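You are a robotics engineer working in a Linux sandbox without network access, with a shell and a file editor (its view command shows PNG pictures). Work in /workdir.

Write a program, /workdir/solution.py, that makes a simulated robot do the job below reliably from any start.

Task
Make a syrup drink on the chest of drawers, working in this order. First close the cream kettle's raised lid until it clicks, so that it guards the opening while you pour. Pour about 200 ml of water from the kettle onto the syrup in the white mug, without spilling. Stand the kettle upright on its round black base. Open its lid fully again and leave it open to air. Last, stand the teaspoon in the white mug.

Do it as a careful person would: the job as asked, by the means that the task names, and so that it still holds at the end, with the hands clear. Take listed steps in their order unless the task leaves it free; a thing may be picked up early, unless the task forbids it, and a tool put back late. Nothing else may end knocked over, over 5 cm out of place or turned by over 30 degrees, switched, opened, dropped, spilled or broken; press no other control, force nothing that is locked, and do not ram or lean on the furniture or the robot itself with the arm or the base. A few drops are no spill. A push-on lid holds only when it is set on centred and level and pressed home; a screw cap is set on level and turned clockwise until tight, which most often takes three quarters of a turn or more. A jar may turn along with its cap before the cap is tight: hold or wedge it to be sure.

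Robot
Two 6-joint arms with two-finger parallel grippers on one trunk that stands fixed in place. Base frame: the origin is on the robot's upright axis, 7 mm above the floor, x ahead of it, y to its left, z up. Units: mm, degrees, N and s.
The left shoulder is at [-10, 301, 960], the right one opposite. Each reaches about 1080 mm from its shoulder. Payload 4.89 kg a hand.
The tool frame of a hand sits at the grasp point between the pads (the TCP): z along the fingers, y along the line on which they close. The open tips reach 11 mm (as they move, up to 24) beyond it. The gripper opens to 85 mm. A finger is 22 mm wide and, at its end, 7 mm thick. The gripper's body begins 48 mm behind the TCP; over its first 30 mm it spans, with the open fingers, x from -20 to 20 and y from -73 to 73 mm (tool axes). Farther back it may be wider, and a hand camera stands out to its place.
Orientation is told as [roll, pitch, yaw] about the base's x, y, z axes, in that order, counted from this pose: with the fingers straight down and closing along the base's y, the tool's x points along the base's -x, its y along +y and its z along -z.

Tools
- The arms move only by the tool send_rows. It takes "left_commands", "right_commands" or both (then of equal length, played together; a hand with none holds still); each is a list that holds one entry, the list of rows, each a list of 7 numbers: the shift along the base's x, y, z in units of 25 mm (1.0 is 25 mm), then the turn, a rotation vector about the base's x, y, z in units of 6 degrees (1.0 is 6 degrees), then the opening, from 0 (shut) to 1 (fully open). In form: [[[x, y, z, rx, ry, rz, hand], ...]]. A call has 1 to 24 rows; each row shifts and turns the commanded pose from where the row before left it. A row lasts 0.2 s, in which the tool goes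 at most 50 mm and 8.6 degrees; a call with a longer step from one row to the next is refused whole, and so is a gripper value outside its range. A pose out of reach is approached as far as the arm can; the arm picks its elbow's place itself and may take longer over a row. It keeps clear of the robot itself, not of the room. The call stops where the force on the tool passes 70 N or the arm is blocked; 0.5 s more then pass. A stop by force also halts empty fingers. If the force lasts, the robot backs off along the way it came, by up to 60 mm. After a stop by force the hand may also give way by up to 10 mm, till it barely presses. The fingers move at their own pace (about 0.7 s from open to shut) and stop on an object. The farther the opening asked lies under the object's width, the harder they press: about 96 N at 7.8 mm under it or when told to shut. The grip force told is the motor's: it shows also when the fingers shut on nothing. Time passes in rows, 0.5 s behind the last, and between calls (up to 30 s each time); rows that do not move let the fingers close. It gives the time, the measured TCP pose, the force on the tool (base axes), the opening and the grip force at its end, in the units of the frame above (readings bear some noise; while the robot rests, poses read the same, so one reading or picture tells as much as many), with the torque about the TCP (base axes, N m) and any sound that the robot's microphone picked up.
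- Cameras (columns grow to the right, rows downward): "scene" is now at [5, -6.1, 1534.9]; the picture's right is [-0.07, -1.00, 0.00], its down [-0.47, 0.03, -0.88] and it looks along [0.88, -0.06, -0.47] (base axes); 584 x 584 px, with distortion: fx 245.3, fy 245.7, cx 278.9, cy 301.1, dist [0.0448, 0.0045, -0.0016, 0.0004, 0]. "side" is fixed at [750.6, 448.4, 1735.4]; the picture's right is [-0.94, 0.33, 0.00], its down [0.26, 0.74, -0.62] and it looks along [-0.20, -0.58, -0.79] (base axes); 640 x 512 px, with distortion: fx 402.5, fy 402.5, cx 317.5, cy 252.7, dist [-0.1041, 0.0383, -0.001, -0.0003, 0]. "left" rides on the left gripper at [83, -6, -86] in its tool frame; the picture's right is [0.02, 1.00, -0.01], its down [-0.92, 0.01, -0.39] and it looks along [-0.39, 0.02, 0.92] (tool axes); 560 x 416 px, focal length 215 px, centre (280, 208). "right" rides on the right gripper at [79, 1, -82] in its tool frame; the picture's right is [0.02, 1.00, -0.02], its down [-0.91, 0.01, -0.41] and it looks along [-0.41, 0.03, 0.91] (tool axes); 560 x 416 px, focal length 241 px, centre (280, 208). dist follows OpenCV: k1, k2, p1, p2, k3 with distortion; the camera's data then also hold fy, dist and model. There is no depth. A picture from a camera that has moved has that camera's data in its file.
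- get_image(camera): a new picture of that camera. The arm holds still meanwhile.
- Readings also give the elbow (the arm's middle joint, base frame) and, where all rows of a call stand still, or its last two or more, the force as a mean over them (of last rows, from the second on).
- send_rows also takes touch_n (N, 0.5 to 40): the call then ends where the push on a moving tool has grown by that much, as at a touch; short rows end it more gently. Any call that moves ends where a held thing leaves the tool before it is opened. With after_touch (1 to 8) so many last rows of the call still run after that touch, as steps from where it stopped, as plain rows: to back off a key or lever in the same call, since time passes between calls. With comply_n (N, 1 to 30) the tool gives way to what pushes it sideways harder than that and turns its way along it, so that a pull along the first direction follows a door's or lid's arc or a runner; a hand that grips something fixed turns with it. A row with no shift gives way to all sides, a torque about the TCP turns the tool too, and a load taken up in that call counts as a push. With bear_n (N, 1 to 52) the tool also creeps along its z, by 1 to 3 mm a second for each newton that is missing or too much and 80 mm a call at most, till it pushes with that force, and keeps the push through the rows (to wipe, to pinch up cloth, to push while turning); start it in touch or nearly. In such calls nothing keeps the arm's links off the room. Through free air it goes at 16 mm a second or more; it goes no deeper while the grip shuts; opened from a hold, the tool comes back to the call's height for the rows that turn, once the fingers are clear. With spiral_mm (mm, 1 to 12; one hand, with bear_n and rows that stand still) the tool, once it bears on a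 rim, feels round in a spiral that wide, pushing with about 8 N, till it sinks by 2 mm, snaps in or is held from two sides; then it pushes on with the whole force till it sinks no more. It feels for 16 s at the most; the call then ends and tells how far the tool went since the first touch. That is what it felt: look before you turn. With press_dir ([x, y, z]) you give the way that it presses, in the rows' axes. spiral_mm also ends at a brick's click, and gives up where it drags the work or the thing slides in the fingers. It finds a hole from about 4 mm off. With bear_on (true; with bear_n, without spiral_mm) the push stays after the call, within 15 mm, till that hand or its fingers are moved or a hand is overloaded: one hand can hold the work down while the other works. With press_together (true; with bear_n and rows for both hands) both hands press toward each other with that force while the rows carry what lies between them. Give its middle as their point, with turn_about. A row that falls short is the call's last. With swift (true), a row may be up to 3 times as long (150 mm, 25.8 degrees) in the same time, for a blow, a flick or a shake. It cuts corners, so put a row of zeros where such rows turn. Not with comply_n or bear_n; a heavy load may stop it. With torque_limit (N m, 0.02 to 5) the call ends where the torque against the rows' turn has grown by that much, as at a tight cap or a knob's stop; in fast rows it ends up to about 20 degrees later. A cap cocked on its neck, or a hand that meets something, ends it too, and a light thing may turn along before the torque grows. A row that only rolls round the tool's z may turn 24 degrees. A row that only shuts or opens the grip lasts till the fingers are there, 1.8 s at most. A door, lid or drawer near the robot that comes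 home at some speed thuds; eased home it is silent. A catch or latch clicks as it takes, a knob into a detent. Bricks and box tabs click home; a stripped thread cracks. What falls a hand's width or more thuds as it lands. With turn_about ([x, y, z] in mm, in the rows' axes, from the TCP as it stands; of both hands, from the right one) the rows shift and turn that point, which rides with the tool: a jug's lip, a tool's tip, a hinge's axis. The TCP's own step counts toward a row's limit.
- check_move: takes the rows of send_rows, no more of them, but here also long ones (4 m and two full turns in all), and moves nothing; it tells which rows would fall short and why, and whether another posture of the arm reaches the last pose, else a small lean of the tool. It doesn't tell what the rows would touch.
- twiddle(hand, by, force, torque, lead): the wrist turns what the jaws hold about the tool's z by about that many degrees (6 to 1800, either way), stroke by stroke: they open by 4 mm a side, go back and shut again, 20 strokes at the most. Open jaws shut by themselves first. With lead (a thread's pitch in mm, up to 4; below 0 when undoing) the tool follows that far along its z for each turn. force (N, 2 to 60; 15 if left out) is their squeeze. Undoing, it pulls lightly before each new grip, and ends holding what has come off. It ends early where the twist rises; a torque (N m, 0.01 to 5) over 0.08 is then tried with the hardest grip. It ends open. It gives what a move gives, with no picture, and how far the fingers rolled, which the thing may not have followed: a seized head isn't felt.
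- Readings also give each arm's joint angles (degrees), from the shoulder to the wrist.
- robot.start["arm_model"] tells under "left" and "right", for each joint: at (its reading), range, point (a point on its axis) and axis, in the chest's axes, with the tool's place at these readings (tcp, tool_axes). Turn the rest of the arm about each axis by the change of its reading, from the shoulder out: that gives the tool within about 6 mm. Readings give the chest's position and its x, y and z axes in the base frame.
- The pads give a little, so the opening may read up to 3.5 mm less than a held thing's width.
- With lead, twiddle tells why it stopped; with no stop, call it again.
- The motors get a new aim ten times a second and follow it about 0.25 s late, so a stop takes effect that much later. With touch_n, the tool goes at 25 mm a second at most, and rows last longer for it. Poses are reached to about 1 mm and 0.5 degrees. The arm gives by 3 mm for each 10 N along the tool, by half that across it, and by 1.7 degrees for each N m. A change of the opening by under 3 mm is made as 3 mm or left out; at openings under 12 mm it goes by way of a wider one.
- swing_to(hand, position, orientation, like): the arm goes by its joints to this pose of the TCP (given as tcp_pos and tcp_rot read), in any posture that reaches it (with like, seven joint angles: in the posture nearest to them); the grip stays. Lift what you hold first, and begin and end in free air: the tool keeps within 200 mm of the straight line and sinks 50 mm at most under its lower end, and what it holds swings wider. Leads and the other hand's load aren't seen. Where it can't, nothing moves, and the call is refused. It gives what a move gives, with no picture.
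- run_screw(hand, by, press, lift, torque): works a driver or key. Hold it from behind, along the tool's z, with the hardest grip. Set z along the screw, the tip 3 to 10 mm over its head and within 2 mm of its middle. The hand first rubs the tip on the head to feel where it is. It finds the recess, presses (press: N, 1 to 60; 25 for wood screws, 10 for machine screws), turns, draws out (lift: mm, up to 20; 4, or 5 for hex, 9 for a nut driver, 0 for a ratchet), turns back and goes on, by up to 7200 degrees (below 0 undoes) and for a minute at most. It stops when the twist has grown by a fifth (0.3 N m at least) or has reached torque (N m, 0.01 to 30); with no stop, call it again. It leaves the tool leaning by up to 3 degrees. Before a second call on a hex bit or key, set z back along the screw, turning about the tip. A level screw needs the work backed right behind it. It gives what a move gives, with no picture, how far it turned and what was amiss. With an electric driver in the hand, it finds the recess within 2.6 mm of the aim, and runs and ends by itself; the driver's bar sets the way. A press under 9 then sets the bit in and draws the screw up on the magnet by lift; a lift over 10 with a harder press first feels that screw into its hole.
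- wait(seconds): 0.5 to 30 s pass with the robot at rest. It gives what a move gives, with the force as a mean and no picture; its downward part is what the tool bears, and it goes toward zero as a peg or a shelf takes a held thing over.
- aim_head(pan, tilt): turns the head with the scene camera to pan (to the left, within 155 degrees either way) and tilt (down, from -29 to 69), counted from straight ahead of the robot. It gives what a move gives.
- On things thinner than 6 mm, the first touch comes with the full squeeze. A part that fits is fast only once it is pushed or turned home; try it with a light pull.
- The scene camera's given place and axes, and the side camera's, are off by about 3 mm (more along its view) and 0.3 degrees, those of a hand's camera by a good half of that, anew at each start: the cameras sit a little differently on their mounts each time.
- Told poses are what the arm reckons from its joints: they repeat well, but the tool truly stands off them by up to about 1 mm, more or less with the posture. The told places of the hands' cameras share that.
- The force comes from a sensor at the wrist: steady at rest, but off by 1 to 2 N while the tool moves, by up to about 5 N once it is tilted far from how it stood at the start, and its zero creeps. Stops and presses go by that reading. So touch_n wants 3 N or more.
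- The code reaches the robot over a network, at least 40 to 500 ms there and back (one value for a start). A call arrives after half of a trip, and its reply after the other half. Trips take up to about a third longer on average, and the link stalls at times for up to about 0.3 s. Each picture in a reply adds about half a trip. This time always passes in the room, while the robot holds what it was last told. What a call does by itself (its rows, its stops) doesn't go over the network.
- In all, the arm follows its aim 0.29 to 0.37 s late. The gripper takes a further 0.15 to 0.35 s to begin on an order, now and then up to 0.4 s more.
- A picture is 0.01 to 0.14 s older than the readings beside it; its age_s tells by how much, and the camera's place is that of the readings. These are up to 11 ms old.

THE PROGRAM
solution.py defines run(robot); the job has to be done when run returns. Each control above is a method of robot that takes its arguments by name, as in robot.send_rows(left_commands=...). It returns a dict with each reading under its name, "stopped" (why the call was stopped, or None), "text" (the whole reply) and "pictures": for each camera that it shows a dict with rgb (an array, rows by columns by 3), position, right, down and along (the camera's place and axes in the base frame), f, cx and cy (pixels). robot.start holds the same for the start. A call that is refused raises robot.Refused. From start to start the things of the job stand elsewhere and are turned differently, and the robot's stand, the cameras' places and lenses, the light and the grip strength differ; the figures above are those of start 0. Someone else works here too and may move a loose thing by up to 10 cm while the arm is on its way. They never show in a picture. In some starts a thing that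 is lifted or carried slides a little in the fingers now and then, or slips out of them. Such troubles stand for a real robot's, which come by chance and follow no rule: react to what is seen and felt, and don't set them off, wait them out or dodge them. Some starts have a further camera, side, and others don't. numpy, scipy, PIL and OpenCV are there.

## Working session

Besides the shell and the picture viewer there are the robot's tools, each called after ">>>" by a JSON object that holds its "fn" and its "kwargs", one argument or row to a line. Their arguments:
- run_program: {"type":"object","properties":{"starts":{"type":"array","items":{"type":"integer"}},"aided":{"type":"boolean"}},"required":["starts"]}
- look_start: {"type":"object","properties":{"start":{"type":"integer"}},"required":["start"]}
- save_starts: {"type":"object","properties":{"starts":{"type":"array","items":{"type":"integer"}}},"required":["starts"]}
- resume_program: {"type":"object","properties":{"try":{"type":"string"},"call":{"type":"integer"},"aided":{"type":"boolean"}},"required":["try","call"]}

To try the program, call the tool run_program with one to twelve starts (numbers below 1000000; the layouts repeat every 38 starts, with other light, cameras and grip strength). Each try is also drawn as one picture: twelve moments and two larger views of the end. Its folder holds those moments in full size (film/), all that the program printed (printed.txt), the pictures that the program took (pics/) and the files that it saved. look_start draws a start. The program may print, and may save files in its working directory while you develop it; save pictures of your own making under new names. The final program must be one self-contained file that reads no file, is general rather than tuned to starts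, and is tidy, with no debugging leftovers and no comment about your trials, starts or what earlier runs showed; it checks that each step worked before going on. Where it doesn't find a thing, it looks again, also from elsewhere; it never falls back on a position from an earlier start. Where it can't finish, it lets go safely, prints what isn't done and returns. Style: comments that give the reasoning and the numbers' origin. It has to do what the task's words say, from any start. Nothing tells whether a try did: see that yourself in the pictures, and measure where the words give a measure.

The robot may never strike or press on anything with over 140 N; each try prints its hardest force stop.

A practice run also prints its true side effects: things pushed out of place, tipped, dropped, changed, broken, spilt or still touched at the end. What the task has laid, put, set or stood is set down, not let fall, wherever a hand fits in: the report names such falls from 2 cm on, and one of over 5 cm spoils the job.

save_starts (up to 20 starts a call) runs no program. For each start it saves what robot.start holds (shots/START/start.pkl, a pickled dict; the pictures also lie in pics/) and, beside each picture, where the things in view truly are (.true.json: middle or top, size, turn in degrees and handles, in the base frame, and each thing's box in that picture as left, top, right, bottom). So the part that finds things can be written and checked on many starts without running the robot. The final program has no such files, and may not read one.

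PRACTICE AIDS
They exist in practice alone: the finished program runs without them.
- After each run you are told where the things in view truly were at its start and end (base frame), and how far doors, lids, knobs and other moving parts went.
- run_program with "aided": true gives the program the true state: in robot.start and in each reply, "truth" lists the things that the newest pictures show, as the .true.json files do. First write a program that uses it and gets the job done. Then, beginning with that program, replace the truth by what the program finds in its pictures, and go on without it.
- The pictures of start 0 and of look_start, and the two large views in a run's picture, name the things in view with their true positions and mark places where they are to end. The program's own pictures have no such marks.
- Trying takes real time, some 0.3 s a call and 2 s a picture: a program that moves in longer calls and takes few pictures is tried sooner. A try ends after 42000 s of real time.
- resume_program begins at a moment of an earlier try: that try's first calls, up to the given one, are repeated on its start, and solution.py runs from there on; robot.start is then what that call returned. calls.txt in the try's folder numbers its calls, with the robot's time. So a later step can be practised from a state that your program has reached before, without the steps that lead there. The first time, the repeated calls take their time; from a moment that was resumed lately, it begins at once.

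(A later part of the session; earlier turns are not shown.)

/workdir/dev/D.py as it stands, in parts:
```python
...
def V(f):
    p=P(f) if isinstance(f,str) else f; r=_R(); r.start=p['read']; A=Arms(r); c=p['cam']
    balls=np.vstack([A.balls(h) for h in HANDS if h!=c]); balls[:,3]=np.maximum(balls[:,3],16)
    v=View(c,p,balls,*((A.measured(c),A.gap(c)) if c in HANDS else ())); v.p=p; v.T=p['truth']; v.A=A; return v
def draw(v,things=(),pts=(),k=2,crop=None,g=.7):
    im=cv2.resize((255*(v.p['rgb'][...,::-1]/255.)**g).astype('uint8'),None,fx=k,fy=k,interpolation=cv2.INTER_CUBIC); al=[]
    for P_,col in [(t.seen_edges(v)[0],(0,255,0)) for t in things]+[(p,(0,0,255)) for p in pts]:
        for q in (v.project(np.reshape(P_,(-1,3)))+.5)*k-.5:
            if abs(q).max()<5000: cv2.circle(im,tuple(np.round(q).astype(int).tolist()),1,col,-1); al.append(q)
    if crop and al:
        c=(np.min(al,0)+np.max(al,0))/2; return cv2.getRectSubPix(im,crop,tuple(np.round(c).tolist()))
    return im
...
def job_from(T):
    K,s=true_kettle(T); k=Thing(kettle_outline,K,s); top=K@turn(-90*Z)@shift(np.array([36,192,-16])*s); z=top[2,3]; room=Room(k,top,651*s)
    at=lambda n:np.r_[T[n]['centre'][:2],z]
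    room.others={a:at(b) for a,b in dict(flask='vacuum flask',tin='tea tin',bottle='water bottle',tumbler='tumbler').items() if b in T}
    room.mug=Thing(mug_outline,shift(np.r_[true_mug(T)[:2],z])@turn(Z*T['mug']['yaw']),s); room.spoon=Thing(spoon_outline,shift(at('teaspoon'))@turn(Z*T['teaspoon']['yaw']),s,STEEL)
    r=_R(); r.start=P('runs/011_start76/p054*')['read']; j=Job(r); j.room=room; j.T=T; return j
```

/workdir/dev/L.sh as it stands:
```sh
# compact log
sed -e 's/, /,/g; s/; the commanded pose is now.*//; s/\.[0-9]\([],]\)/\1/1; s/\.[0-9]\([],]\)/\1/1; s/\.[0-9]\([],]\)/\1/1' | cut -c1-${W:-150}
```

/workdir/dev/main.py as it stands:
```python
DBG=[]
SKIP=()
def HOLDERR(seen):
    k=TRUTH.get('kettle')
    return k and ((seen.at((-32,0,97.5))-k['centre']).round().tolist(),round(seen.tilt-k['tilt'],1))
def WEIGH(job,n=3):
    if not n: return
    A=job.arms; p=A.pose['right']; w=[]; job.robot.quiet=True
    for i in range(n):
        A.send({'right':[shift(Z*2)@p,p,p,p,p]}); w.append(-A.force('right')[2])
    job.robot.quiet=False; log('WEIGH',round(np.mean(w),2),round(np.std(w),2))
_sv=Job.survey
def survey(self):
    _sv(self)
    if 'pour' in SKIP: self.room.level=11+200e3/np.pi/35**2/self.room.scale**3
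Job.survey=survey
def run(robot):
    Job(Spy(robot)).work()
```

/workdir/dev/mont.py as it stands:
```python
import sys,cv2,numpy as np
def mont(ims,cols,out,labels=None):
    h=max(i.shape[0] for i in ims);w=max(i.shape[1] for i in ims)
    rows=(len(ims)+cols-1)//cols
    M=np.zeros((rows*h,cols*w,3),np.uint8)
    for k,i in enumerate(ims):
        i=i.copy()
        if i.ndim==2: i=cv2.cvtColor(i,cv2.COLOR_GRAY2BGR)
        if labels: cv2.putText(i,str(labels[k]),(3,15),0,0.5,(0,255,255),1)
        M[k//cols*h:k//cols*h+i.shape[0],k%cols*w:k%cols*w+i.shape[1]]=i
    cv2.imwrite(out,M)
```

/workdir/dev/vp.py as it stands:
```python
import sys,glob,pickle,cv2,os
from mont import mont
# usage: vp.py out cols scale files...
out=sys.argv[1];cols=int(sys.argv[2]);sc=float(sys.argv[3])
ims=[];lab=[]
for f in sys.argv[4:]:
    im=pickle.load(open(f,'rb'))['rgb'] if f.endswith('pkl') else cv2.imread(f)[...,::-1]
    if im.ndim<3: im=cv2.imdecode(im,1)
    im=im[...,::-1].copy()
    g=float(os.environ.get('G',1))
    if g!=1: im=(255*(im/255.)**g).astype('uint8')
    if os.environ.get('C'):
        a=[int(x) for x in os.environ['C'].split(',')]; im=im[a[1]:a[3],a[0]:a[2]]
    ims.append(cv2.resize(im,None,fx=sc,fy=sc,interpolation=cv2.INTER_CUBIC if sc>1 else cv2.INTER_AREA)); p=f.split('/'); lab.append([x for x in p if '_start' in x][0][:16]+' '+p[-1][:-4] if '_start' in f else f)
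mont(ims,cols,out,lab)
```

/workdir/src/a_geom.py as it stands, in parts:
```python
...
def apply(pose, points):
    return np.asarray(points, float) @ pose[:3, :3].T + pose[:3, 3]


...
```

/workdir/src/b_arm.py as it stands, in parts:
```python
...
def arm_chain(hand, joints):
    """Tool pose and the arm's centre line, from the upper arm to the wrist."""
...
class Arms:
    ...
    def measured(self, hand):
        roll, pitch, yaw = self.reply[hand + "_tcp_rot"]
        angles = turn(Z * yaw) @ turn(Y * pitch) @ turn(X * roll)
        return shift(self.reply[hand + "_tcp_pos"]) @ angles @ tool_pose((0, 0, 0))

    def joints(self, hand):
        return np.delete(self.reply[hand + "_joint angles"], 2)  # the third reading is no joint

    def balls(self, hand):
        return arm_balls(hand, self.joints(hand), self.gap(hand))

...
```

```bash
cd /workdir && echo 171; grep -B8 -A3 "blocked" runs/017_start171/log.txt | W=100 sh dev/L.sh; echo 178; grep -B4 -A3 "^mug 0\.[0-9][0-9][0-9]" runs/017_start178/log.txt | W=100 sh dev/L.sh | head -12; grep "^mug" runs/017_start178/log.txt | head; echo 181; grep -E "^(seat|pull|freed|lid)" runs/017_start181/log.txt | tr '\n' '|'; echo; grep -h "^spoon" runs/017_start179/log.txt runs/017_start180/log.txt | cut -c1-40 | tr '\n' '|'
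```

```text
171
  #194 219.2 l [736,304,882] F [-0.5,-0.5,0.4] g 8.8 93
  #195 224.6 l [763,177,1060] F [0.4,0.1,-0.6] g 8.3 93
  #196 228.7 l [811,131,1049] F [3.0,-2.5,-1.0] g 8.3 93
mug 0.9 [-0.8  0.1  0. ]
  #200 233.6 l [804,144,956] F [2.8,-2.7,-1.6] g 8.3 93
mug 0.9 [-0.5  0.1  0. ]
  #204 237.6 l [803,144,952] F [2.8,-2.1,-1.5] g 8.3 93 the left forearm leant on something,up to 67
  #205 239.1 l [803,144,952] F [2.88,-2.74,-1.15] g 23.7 0 the left forearm leant on something,up to
  #206 240.2 l [800,146,953] F [3.1,-3.9,-1.7] g 23.7 0 the left forearm leant on something,up to 73
== stand_spoon
  #207 241.2 r [401,-380,1278] F [0.19,-0.34,-0.19] g 84.8 0 the left forearm leant on something,up 
  #208 244.8 l [795,146,1067] F [0.9,0.5,-1.3] g 85.3 0 hardest press of base,trunk or arm so far: 8
178
mug 0.47 [ 0.4 -0.3 -0. ]
mug 0.52 [ 1.2 -0.6 -0. ]
mug 0.45 [ 0.6 -0.8  0. ]
mug 0.54 [ 1.7 -1.  -0. ]
181
lid 82.5 0.65|seat 0.86 [ 1.4 -0.6 -0.3] 0.4|pull 0.2 10.2 0.0 -4.3|pull 4.8 10.8 -0.1 -4.3|pull 13.5 11.1 0.1 -4.3|pull 19.8 14.8 0.1 -4.1|pull 22.0 21.2 0.3 -4.1|pull 24.1 23.1 0.2 -4.0|pull 29.6 27.5 0.5 -4.0|pull 10.9 30.6 9.5 -4.0|freed -6.199999999999999|lid 89.0 0.61|seat 0.88 [ 0.2 15.7  3.5] 3.4|seat 0.86 [ 0.4 -0.1 -0.6] 0.4|lid 82.5 0.67|lid 82.5 0.65|seat 0.93 [-0.1 -1.6 -1.4] 0.5|
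spoon 0.52 [-1.7 -1.9 -0.1] [ 0.  -0.  -|spoon 0.0 [0. 0. 0.] [-0.  0.  0.]|spoon 0.86 [ 1.3 -0.4 -0.1] [-0.  -0.   |spoon 0.86 [ 0.5 -0.  -0.1] [-0.  -0.  -|spoon 0.89 [1.  0.2 0.2] [-0.  -0.  -0.7|spoon 0.89 [ 0.1 -0.   0.1] [-0.  -0.  -|spoon 0.82 [-1.6 -0.9 -0.2] [ 0.  -0.   |spoon 0.07 [-0.3  4.8  0.1] [ 0.  0. -0.|spoon 0.84 [-1.3 -0.7 -0.1] [-0.  -0.  -|spoon 0.83 [-0.2 -0.1 -0.2] [-0. -0. -0.|
```

```bash
cd /workdir && sed -n '/#204 /,/#208 /p' runs/017_start171/log.txt | cut -c60-330; grep -A12 "^freed" runs/017_start181/log.txt | W=100 sh dev/L.sh | head -9;  grep -B22 "^freed" runs/017_start181/log.txt | W=100 sh dev/L.sh | tail -8; G=.75 python3 dev/vp.py /tmp/k.png 3 0.85 runs/017_start171/p201* runs/017_start171/p202* runs/017_start171/p203* $(ls runs/017_start178/p*stand.pkl | sed -n '5,7p')
```

```text
8.3 93 the left forearm leant on something, up to 67 N hardest press of base, trunk or arm so far: 67 N
 g 23.7 0 the left forearm leant on something, up to 83 N hardest press of base, trunk or arm so far: 82 N
23.7 0 the left forearm leant on something, up to 73 N hardest press of base, trunk or arm so far: 82 N stopped in row 3 (left hand): the arm was blocked (forearm on something outside); the comm

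9] g 84.8 0 the left forearm leant on something, up to 7 N hardest press of base, trunk or arm so far: 82 N
85.3 0 hardest press of base, trunk or arm so far: 82 N
freed -6.199999999999999
  #171 225.6 l [663,47,1190] F [0.4,-0.1,-0.4] g 85.3 0
  #173 229.5 r [714,-330,1084] F [3.9,3.5,-0.8] g 23.2 75
  #174 232.6 r [713,-342,1081] F [1.3,1.9,-0.7] g 22.8 75
  #175 235.0 r [713,-342,1081] F [1.79,2.7,0.56] g 47.2 0
  #176 236.7 r [672,-366,1085] F [1.9,2.3,0.4] g 47.6 0
  #177 238.5 r [672,-363,1087] F [2.0,1.9,0.6] g 50.4 0
lid 89.0 0.61
seat 0.88 [ 0.2 15.7  3] 3.4
  #165 214.5 l [725,-170,1021] F [3.6,2.0,29.7] g 0.0 58
  #165 214.5 r [722,-240,1050] F [-0.1,0.9,-8.9] g 22.8 75
pull 10.9 30.6 9.5 -4.0
  #167 216.1 r [722,-241,1050] F [0.4,-1.4,-6.2] g 22.8 76
  #168 217.4 l [725,-172,1024] F [1.2,0.2,-1.4] g 0.0 59
  #169 219.1 l [728,-126,1050] F [0.4,0.2,-1.2] g 0.0 59
  #170 220.6 r [720,-248,1059] F [2.9,3.8,8.2] g 23.2 75
freed -6.199999999999999
```

View /tmp/k.png

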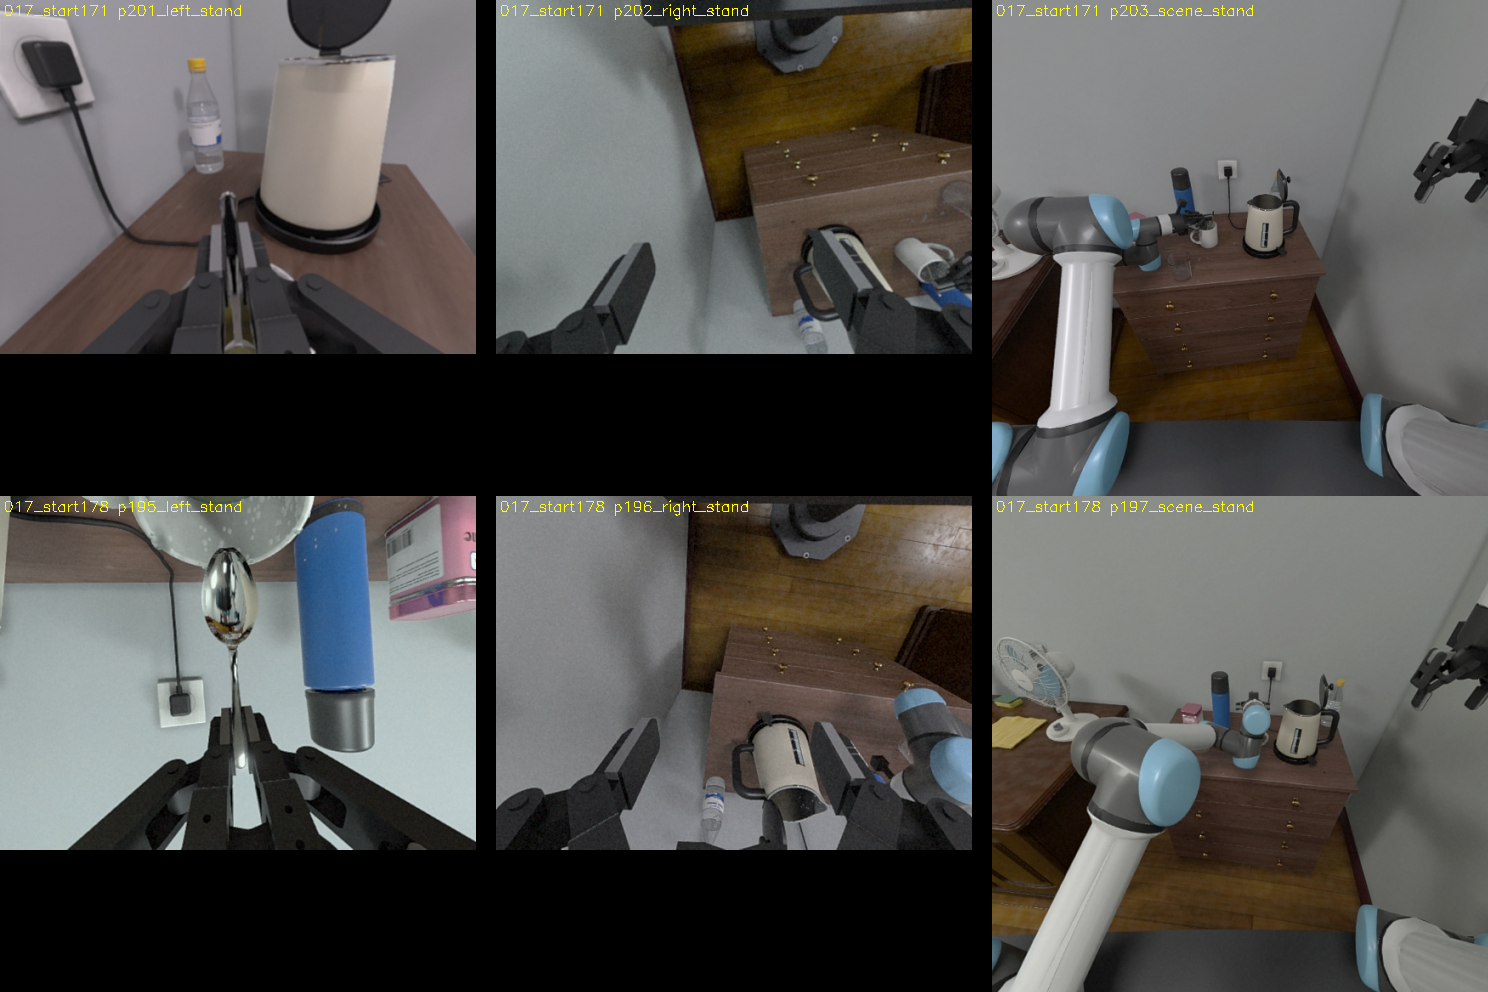

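```bash
cd /workdir && python3 - <<'E'
exec(open('/workdir/dev/D.py').read())
for d in sorted(glob.glob('runs/01[3467]*')):
    fs=sorted(glob.glob(d+'/p*scene_stand.pkl'))
    if not fs: continue
    v=V(fs[-1]); j=job_from(v.T); b=v.A.balls('left'); L=apply(np.linalg.inv(j.room.top),b[:,:3]); i=np.argmin(L[:,2]-b[:,3])
    _,ch=arm_chain('left',v.A.joints('left')); c=apply(np.linalg.inv(j.room.top),np.array(ch))
    print(d[5:],'low',i-len(b),round(L[i,2]-b[i,3]),'knee',c[1].round(),'cuff',c[2].round(),'dip',round(np.degrees(np.arcsin(-v.A.measured('left')[2,2]))))
v=V('runs/017_start171/p203*'); _,ch=arm_chain('left',v.A.joints('left'))
print([(k,t['centre'],t.get('size')) for k,t in v.T.items() if t['centre'][1]>350])
v0=V('runs/017_start171/p006*')
pts=np.vstack([np.linspace(a,b,15) for a,b in zip(ch,ch[1:])])
cv2.imwrite('/tmp/k.png',np.hstack([draw(v,pts=[pts],k=3)[400:1100,:800],draw(v0,pts=[pts],k=3)[400:1100,:800]]))
E
```

```text
013_start39 low -24 70 knee [-504.  310.  482.] cuff [-278.  262.  164.] dip 32
013_start76 low -24 66 knee [-492.  274.  398.] cuff [-203.  146.  165.] dip 32
013_start79 low -71 105 knee [-622.  409.  569.] cuff [-361.  393.  276.] dip 56
013_start80 low -71 105 knee [-502.  311.  450.] cuff [-214.  148.  239.] dip 44
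014_start116 low -24 72 knee [-535.  304.  475.] cuff [-299.  253.  167.] dip 32
014_start121 low -24 69 knee [-450.  262.  465.] cuff [-217.  166.  165.] dip 32
014_start122 low -73 101 knee [-440.  261.  406.] cuff [-170.   73.  192.] dip 32
014_start125 low -73 100 knee [-353.  453.  387.] cuff [ 34. 464. 320.] dip 32
014_start127 low -24 68 knee [-485.  290.  446.] cuff [-253.  137.  169.] dip 32
014_start135 low -24 68 knee [-489.  305.  521.] cuff [-343.  237.  163.] dip 32
014_start137 low -72 97 knee [-505.  251.  486.] cuff [-313.  105.  177.] dip 32
014_start139 low -24 69 knee [-468.  329.  522.] cuff [-330.  252.  163.] dip 32
016_start157 low -24 70 knee [-481.  301.  441.] cuff [-234.  168.  167.] dip 32
016_start161 low -24 71 knee [-433.  223.  424.] cuff [-165.   69.  183.] dip 32
016_start162 low -24 71 knee [-467.  276.  465.] cuff [-261.  119.  170.] dip 32
016_start164 low -9 22 knee [-404.  176.  348.] cuff [-184.    8.   70.] dip 8
016_start166 low -73 95 knee [-494.  221.  467.] cuff [-269.   65.  187.] dip 32
016_start169 low -24 67 knee [-460.  224.  441.] cuff [-208.   60.  188.] dip 32
016_start170 low -24 70 knee [-456.  230.  469.] cuff [-228.   94.  180.] dip 32
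016_start172 low -72 100 knee [-492.  409.  496.] cuff [-246.  447.  192.] dip 32
017_start164 low -9 109 knee [-419.  195.  400.] cuff [-171.   12.  157.] dip 8
017_start167 low -73 100 knee [-477.  276.  435.] cuff [-230.  111.  178.] dip 32
017_start171 low -9 25 knee [-343.  402.  386.] cuff [-107.  395.   73.] dip 8
017_start174 low -24 164 knee [-469.  285.  445.] cuff [-158.  116.  276.] dip 32
017_start176 low -70 113 knee [-415.  382.  421.] cuff [-71. 205. 357.] dip 68
017_start178 low -24 136 knee [-529.  254.  408.] cuff [-225.  111.  205.] dip 20
017_start179 low -72 96 knee [-414.  388.  466.] cuff [-145.  326.  188.] dip 32
017_start180 low -9 116 knee [-451.  211.  434.] cuff [-218.   47.  164.] dip 8
017_start181 low -24 70 knee [-504.  323.  498.] cuff [-315.  239.  165.] dip 32
017_start182 low -24 70 knee [-499.  328.  510.] cuff [-336.  238.  165.] dip 32
017_start183 low -24 68 knee [-448.  247.  448.] cuff [-213.  102.  169.] dip 32
017_start184 low -29 100 knee [-401.  222.  350.] cuff [-118.  -33.  255.] dip 8
[('tea tin', [822.0, 447.0, 880.0], [75.0, 75.0, 115.0])]
```

View /tmp/k.png

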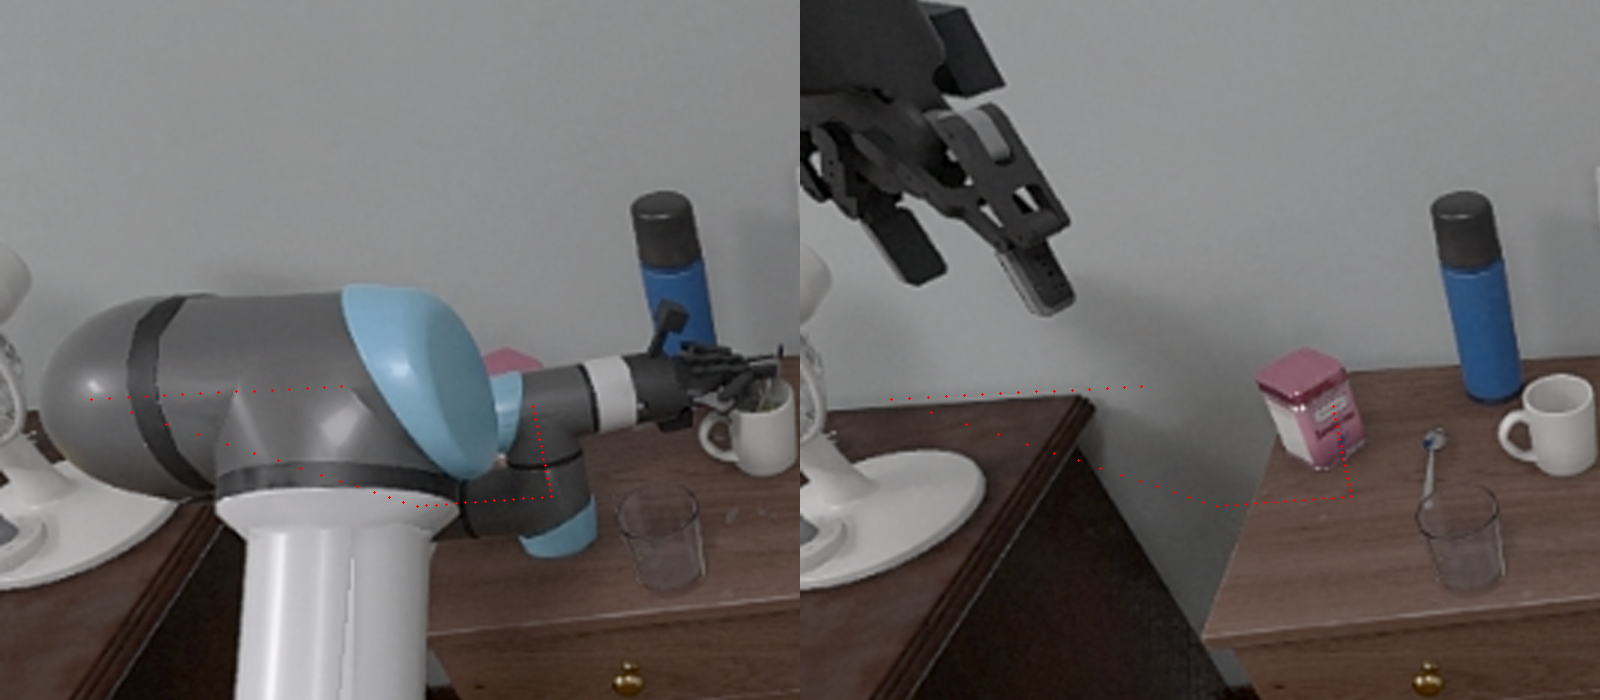

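```bash
cd /workdir && ls && wc -l src/*.py dev/*.py && cat dev/final.py && cat dev/build.sh
```

```text
__pycache__
dev
pics
runs
shots
solution.py
src
start0
    84 src/a_geom.py
   162 src/b_arm.py
   189 src/c_view.py
   333 src/d_things.py
   125 src/e_room.py
   157 src/f_worker.py
   633 src/g_job.py
    55 dev/D.py
    32 dev/aid.py
    18 dev/e1.py
    22 dev/e2.py
    44 dev/e3.py
    29 dev/e4.py
    38 dev/e5.py
    21 dev/e6.py
    15 dev/e7.py
    21 dev/final.py
    34 dev/geo.py
    16 dev/kin.py
    62 dev/lib0.py
    18 dev/main.py
    58 dev/mock.py
    11 dev/mont.py
     9 dev/summ.py
    16 dev/top.py
    15 dev/vp.py
  2217 total
import glob,re,ast
HEAD='''"""Makes a syrup drink: shuts the kettle's lid, pours 200 ml into the white mug,
stands the kettle on its base, opens its lid again and stands the teaspoon in the mug.

Every place, height and size is measured in the pictures; only the things' shapes
are known beforehand. The water is measured by its level in the mug. Each step is
checked by sight, sound or force, and is taken up again after a new look if a
thing was moved or has slipped.
"""

'''
TAIL='''

def run(robot):
    Job(robot).work()
'''
s=''.join(open(f).read() for f in sorted(glob.glob('/workdir/src/[a-g]*.py')))
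s='\n'.join(l for l in s.split('\n') if not re.match(r'\s*(log\(|DBG\.|WEIGH\(|steps = \[s for s|self\.look\("right"\)$)',l))
s=HEAD+s.rstrip()+'\n'+TAIL
assert not re.search(r'DBG|WEIGH|HOLDERR|SKIP|\.tag|[^.]log\(',s)
ast.parse(s); open('/workdir/solution.py','w').write(s); print(len(s.split('\n')),'lines, longest',max(map(len,s.split('\n'))))
cd /workdir; cat src/[a-g]*.py dev/aid.py ${1:-dev/main.py} > solution.py; python3 -m py_compile solution.py
```

```bash
cd /workdir && cat src/a_geom.py src/b_arm.py
```

```text
import copy
import functools
import itertools

import cv2
import numpy as np
from scipy import ndimage
from scipy.spatial.transform import Rotation

# ---------------------------------------------------------------------------
# Geometry. Lengths are in mm and angles in degrees; a pose is a 4 x 4 matrix.
# ---------------------------------------------------------------------------

X, Y, Z = np.eye(3)


class Unfinished(Exception):
    """A step cannot be done or did not work."""


class Disturbed(Unfinished):
    """A thing was moved or slipped: the step can be taken up again after a new look."""


def unit(v):
    v = np.asarray(v, float)
    return v / (np.linalg.norm(v, axis=-1, keepdims=True) + 1e-12)


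def heading(angle):
    """Level unit vector(s) at this angle from the x axis."""
    a = np.radians(angle)
    return np.stack([np.cos(a), np.sin(a), np.zeros_like(a)], -1)


def bearing(v):
    return float(np.degrees(np.arctan2(v[1], v[0])))


def shift(v):
    pose = np.eye(4)
    pose[:3, 3] = v
    return pose


def turn(rotvec, about=(0, 0, 0)):
    """Turn by a rotation vector about a point."""
    pose = np.eye(4)
    pose[:3, :3] = Rotation.from_rotvec(rotvec, degrees=True).as_matrix()
    pose[:3, 3] = about - pose[:3, :3] @ about
    return pose


def apply(pose, points):
    return np.asarray(points, float) @ pose[:3, :3].T + pose[:3, 3]


def difference(a, b):
    """Shift and rotation vector that lead from pose a to pose b."""
    rotvec = Rotation.from_matrix(b[:3, :3] @ a[:3, :3].T).as_rotvec(degrees=True)
    return b[:3, 3] - a[:3, 3], rotvec


def between(a, b, share):
    move, rotvec = difference(a, b)
    return shift(move * share) @ turn(rotvec * share, a[:3, 3]) @ a


def length(poses):
    return np.linalg.norm(np.diff([pose[:3, 3] for pose in poses], axis=0), axis=1).sum()


def tool_pose(place, yaw=0, dip=90, point=(0, 0, 0)):
    """Tool pose that puts `point` (tool axes) at `place`. The fingers point
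    towards `yaw`, `dip` under the level; the camera is below or behind them."""
    down = np.diag([-1.0, 1, -1, 1])
    return shift(place) @ turn(Z * yaw) @ turn(Y * (dip - 90)) @ down @ shift(-np.asarray(point, float))


def backed(pose, distance):
    """The tool pose drawn back along its fingers."""
    return pose @ shift(-Z * distance)


# ---------------------------------------------------------------------------
# The arms. Link lengths and ranges are those of robot.start["arm_model"]; only
# the starting posture (elbow up, wrist not flipped) is used.
# ---------------------------------------------------------------------------

HANDS = ("left", "right")
SIDE = {"left": -1, "right": 1}
OTHER = {"left": "right", "right": "left"}
UPPER_ARM, FOREARM, WRIST_OFFSET, WRIST_LINK, TOOL_LENGTH = 425.0, 392.2, 134.0, 100.0, 242.0
FULL_OPENING = 85.0
# Narrower than the true ranges, to keep off the stops, the stretched elbow and
# the wrist's singular posture.
JOINT_RANGE = np.array([[-120, 120], [-60, 90], [14, 158], [-50, 266], [18, 162], [-172, 172]])


def shoulder(hand):
    return np.array([60.0, -420.0 * SIDE[hand], 960.0])


def joints_for(hand, pose):
    """Joint angles that reach a tool pose, or None if it is out of range."""
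    side, along = SIDE[hand], pose[:3, 2]
    wrist = pose[:3, 3] - TOOL_LENGTH * along - shoulder(hand)
    radius = np.hypot(*wrist[:2])
    if radius < 1.5 * WRIST_OFFSET:
        return None
    azimuth = np.arctan2(wrist[1], wrist[0]) - side * np.arcsin(WRIST_OFFSET / radius)
    ahead = heading(np.degrees(azimuth))
    across = np.cross(Z, ahead)
    link = unit(np.cross(along, across))
    out, up = (wrist - WRIST_LINK * link) @ ahead, wrist[2] - WRIST_LINK * link[2]
    elbow = np.arccos(np.clip((out**2 + up**2 - UPPER_ARM**2 - FOREARM**2) / (2 * UPPER_ARM * FOREARM), -1, 1))
    lift = np.arctan2(out, up) - np.arctan2(FOREARM * np.sin(elbow), UPPER_ARM + FOREARM * np.cos(elbow))
    roll = np.arctan2(np.cross(pose[:3, 0], link) @ along, -link @ pose[:3, 0])
    joints = np.degrees([side * azimuth, lift, elbow, lift + elbow + np.arctan2(link[2], link @ ahead),
                         np.arccos(np.clip(side * along @ across, -1, 1)), side * roll])
    return joints if np.all((joints > JOINT_RANGE[:, 0]) & (joints < JOINT_RANGE[:, 1])) else None


def arm_chain(hand, joints):
    """Tool pose and the arm's centre line, from the upper arm to the wrist."""
    side = SIDE[hand]
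    _, lift, elbow, pitch, swing, roll = np.radians(joints)
    ahead = heading(side * joints[0])
    inward = side * np.cross(Z, ahead)
    knee = shoulder(hand) + UPPER_ARM * (np.sin(lift) * ahead + np.cos(lift) * Z)
    cuff = knee + FOREARM * (np.sin(lift + elbow) * ahead + np.cos(lift + elbow) * Z)
    pitch -= lift + elbow
    link = np.cos(pitch) * ahead + np.sin(pitch) * Z
    wrist = cuff + WRIST_OFFSET * inward + WRIST_LINK * link
    along = np.cos(swing) * inward + np.sin(swing) * (np.sin(pitch) * ahead - np.cos(pitch) * Z)
    first = -np.cos(roll) * link - side * np.sin(roll) * np.cross(along, link)
    pose = shift(wrist + TOOL_LENGTH * along)
    pose[:3, :3] = np.c_[first, np.cross(along, first), along]
    return pose, [knee + WRIST_OFFSET * inward, knee, cuff, cuff + WRIST_OFFSET * inward, wrist]


def arm_balls(hand, joints, opening):
    """Balls (x, y, z, radius) that cover an arm. The gripper's outline is the
    one given for the robot; housings and camera are sized from pictures."""
    pose, chain = arm_chain(hand, joints)
    half = opening / 2
    knuckle = 64 + 0.22 * half
    corners = [(11, half + 8, z) for z in (23, 5, -13)] + [(14, half + 25, -22)]
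    corners += [(20, y, z) for y in (knuckle / 3, knuckle) for z in (-48, -78)]
    tool = [(sx * x, sy * y, z, 0) for x, y, z in corners for sx in (-1, 1) for sy in (-1, 1)]
    inside = [(half + 4, z, 4) for z in (19, 7, -5)] + [(half + 12, -25, 12), (knuckle - 19, -62, 19), (18, -64, 20)]
    tool += [(0, sy * y, z, radius) for y, z, radius in inside for sy in (-1, 1)]
    tool += [(0, 0, z, 42) for z in (-110, -145, -180, -215, -258)]
    tool += [(86, 0, -96, 29), (55, 0, -112, 18)]  # the camera and its bracket
    tool = np.array(tool, float)
    tool[:, :3] = apply(pose, tool[:, :3])
    links = [np.c_[np.linspace(a, b, count), np.linspace(*radii, count)] for a, b, count, radii
             in zip(chain, chain[1:], (3, 10, 5, 4), ((65, 65), (55, 44), (48, 48), (48, 46)))]
    return np.vstack([tool] + links)


def ball_gap(a, b):
    return (np.linalg.norm(a[:, None, :3] - b[None, :, :3], axis=2) - a[:, None, 3] - b[None, :, 3]).min()


class Arms:
    """Sends eased paths as rows and keeps track of the commanded poses."""

    ROW_TIME, MAX_ROWS = 0.2, 24

    def __init__(self, robot):
        self.robot = robot
        self.reply = robot.start
        self.pose = {hand: self.measured(hand) for hand in HANDS}
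        self.opening = {hand: min(self.gap(hand), FULL_OPENING) for hand in HANDS}
        self.clicked = False  # whether a click has been heard; it may be told a call late

    def measured(self, hand):
        roll, pitch, yaw = self.reply[hand + "_tcp_rot"]
        angles = turn(Z * yaw) @ turn(Y * pitch) @ turn(X * roll)
        return shift(self.reply[hand + "_tcp_pos"]) @ angles @ tool_pose((0, 0, 0))

    def joints(self, hand):
        return np.delete(self.reply[hand + "_joint angles"], 2)  # the third reading is no joint

    def balls(self, hand):
        return arm_balls(hand, self.joints(hand), self.gap(hand))

    def gap(self, hand):
        return self.reply[hand + "_finger_gap"]

    def force(self, hand):
        return np.array(self.reply.get(hand + "_mean force", self.reply[hand + "_force"]))

    def wait(self, seconds):
        self.reply = self.robot.wait(seconds=seconds)

    def send(self, tracks, **options):
        """One call with a row for each pose of each hand. Tells why it stopped, if it did."""
        for hand, poses in tracks.items():
            rows = []
            for pose in poses:
                move, rotvec = difference(self.pose[hand], pose)
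                rows.append(np.r_[move / 25, rotvec / 6, self.opening[hand] / FULL_OPENING].tolist())
                self.pose[hand] = pose
            options[hand + "_commands"] = [rows]
        self.reply = self.robot.send_rows(**options)
        self.clicked |= "click" in str(self.reply.get("heard", ""))
        if self.reply["stopped"]:
            for hand in tracks:
                self.pose[hand] = self.measured(hand)
        return self.reply["stopped"]

    def move(self, hand, poses, speed=160, spin=28, opening=None):
        """Follows the poses at a mean speed (mm/s) and spin (degrees/s). Each
        call starts and ends softly, so water stays calm and pictures sharp."""
        if opening is not None:
            self.opening[hand] = opening
        poses = [self.pose[hand]] + list(poses)
        legs = [difference(a, b) for a, b in zip(poses, poses[1:])]
        times = np.cumsum([0] + [max(np.linalg.norm(move) / speed, np.linalg.norm(rotvec) / spin, 1e-6)
                                 for move, rotvec in legs])
        calls = int(np.ceil(times[-1] / (self.ROW_TIME * self.MAX_ROWS)))
        rows = int(np.ceil(times[-1] / (self.ROW_TIME * calls)))
        pace = np.minimum(np.minimum(np.arange(1, rows + 1), np.arange(rows, 0, -1)), 2.5)
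        for call in range(calls):
            at = np.interp((call + np.cumsum(pace) / pace.sum()) * times[-1] / calls, times, range(len(poses)))
            leg = np.minimum(at.astype(int), len(legs) - 1)
            stopped = self.send({hand: [between(poses[i], poses[i + 1], a - i) for i, a in zip(leg, at)]})
            if stopped:
                return stopped
        return None

    def grip(self, hand, opening):
        """Sets the opening, waits for the fingers and gives the gap reached."""
        self.opening[hand] = opening
        self.send({hand: [self.pose[hand]] * 2})
        return self.gap(hand)

    def feel(self, hand, way, force, step=1.5):
        """Creeps along `way` and tells whether the push grew by `force`."""
        rows = int(np.clip(np.ceil(np.linalg.norm(way) / step), 1, self.MAX_ROWS))
        poses = [shift(way * (i + 1) / rows) @ self.pose[hand] for i in range(rows)]
        return bool(self.send({hand: poses}, touch_n=force))
```

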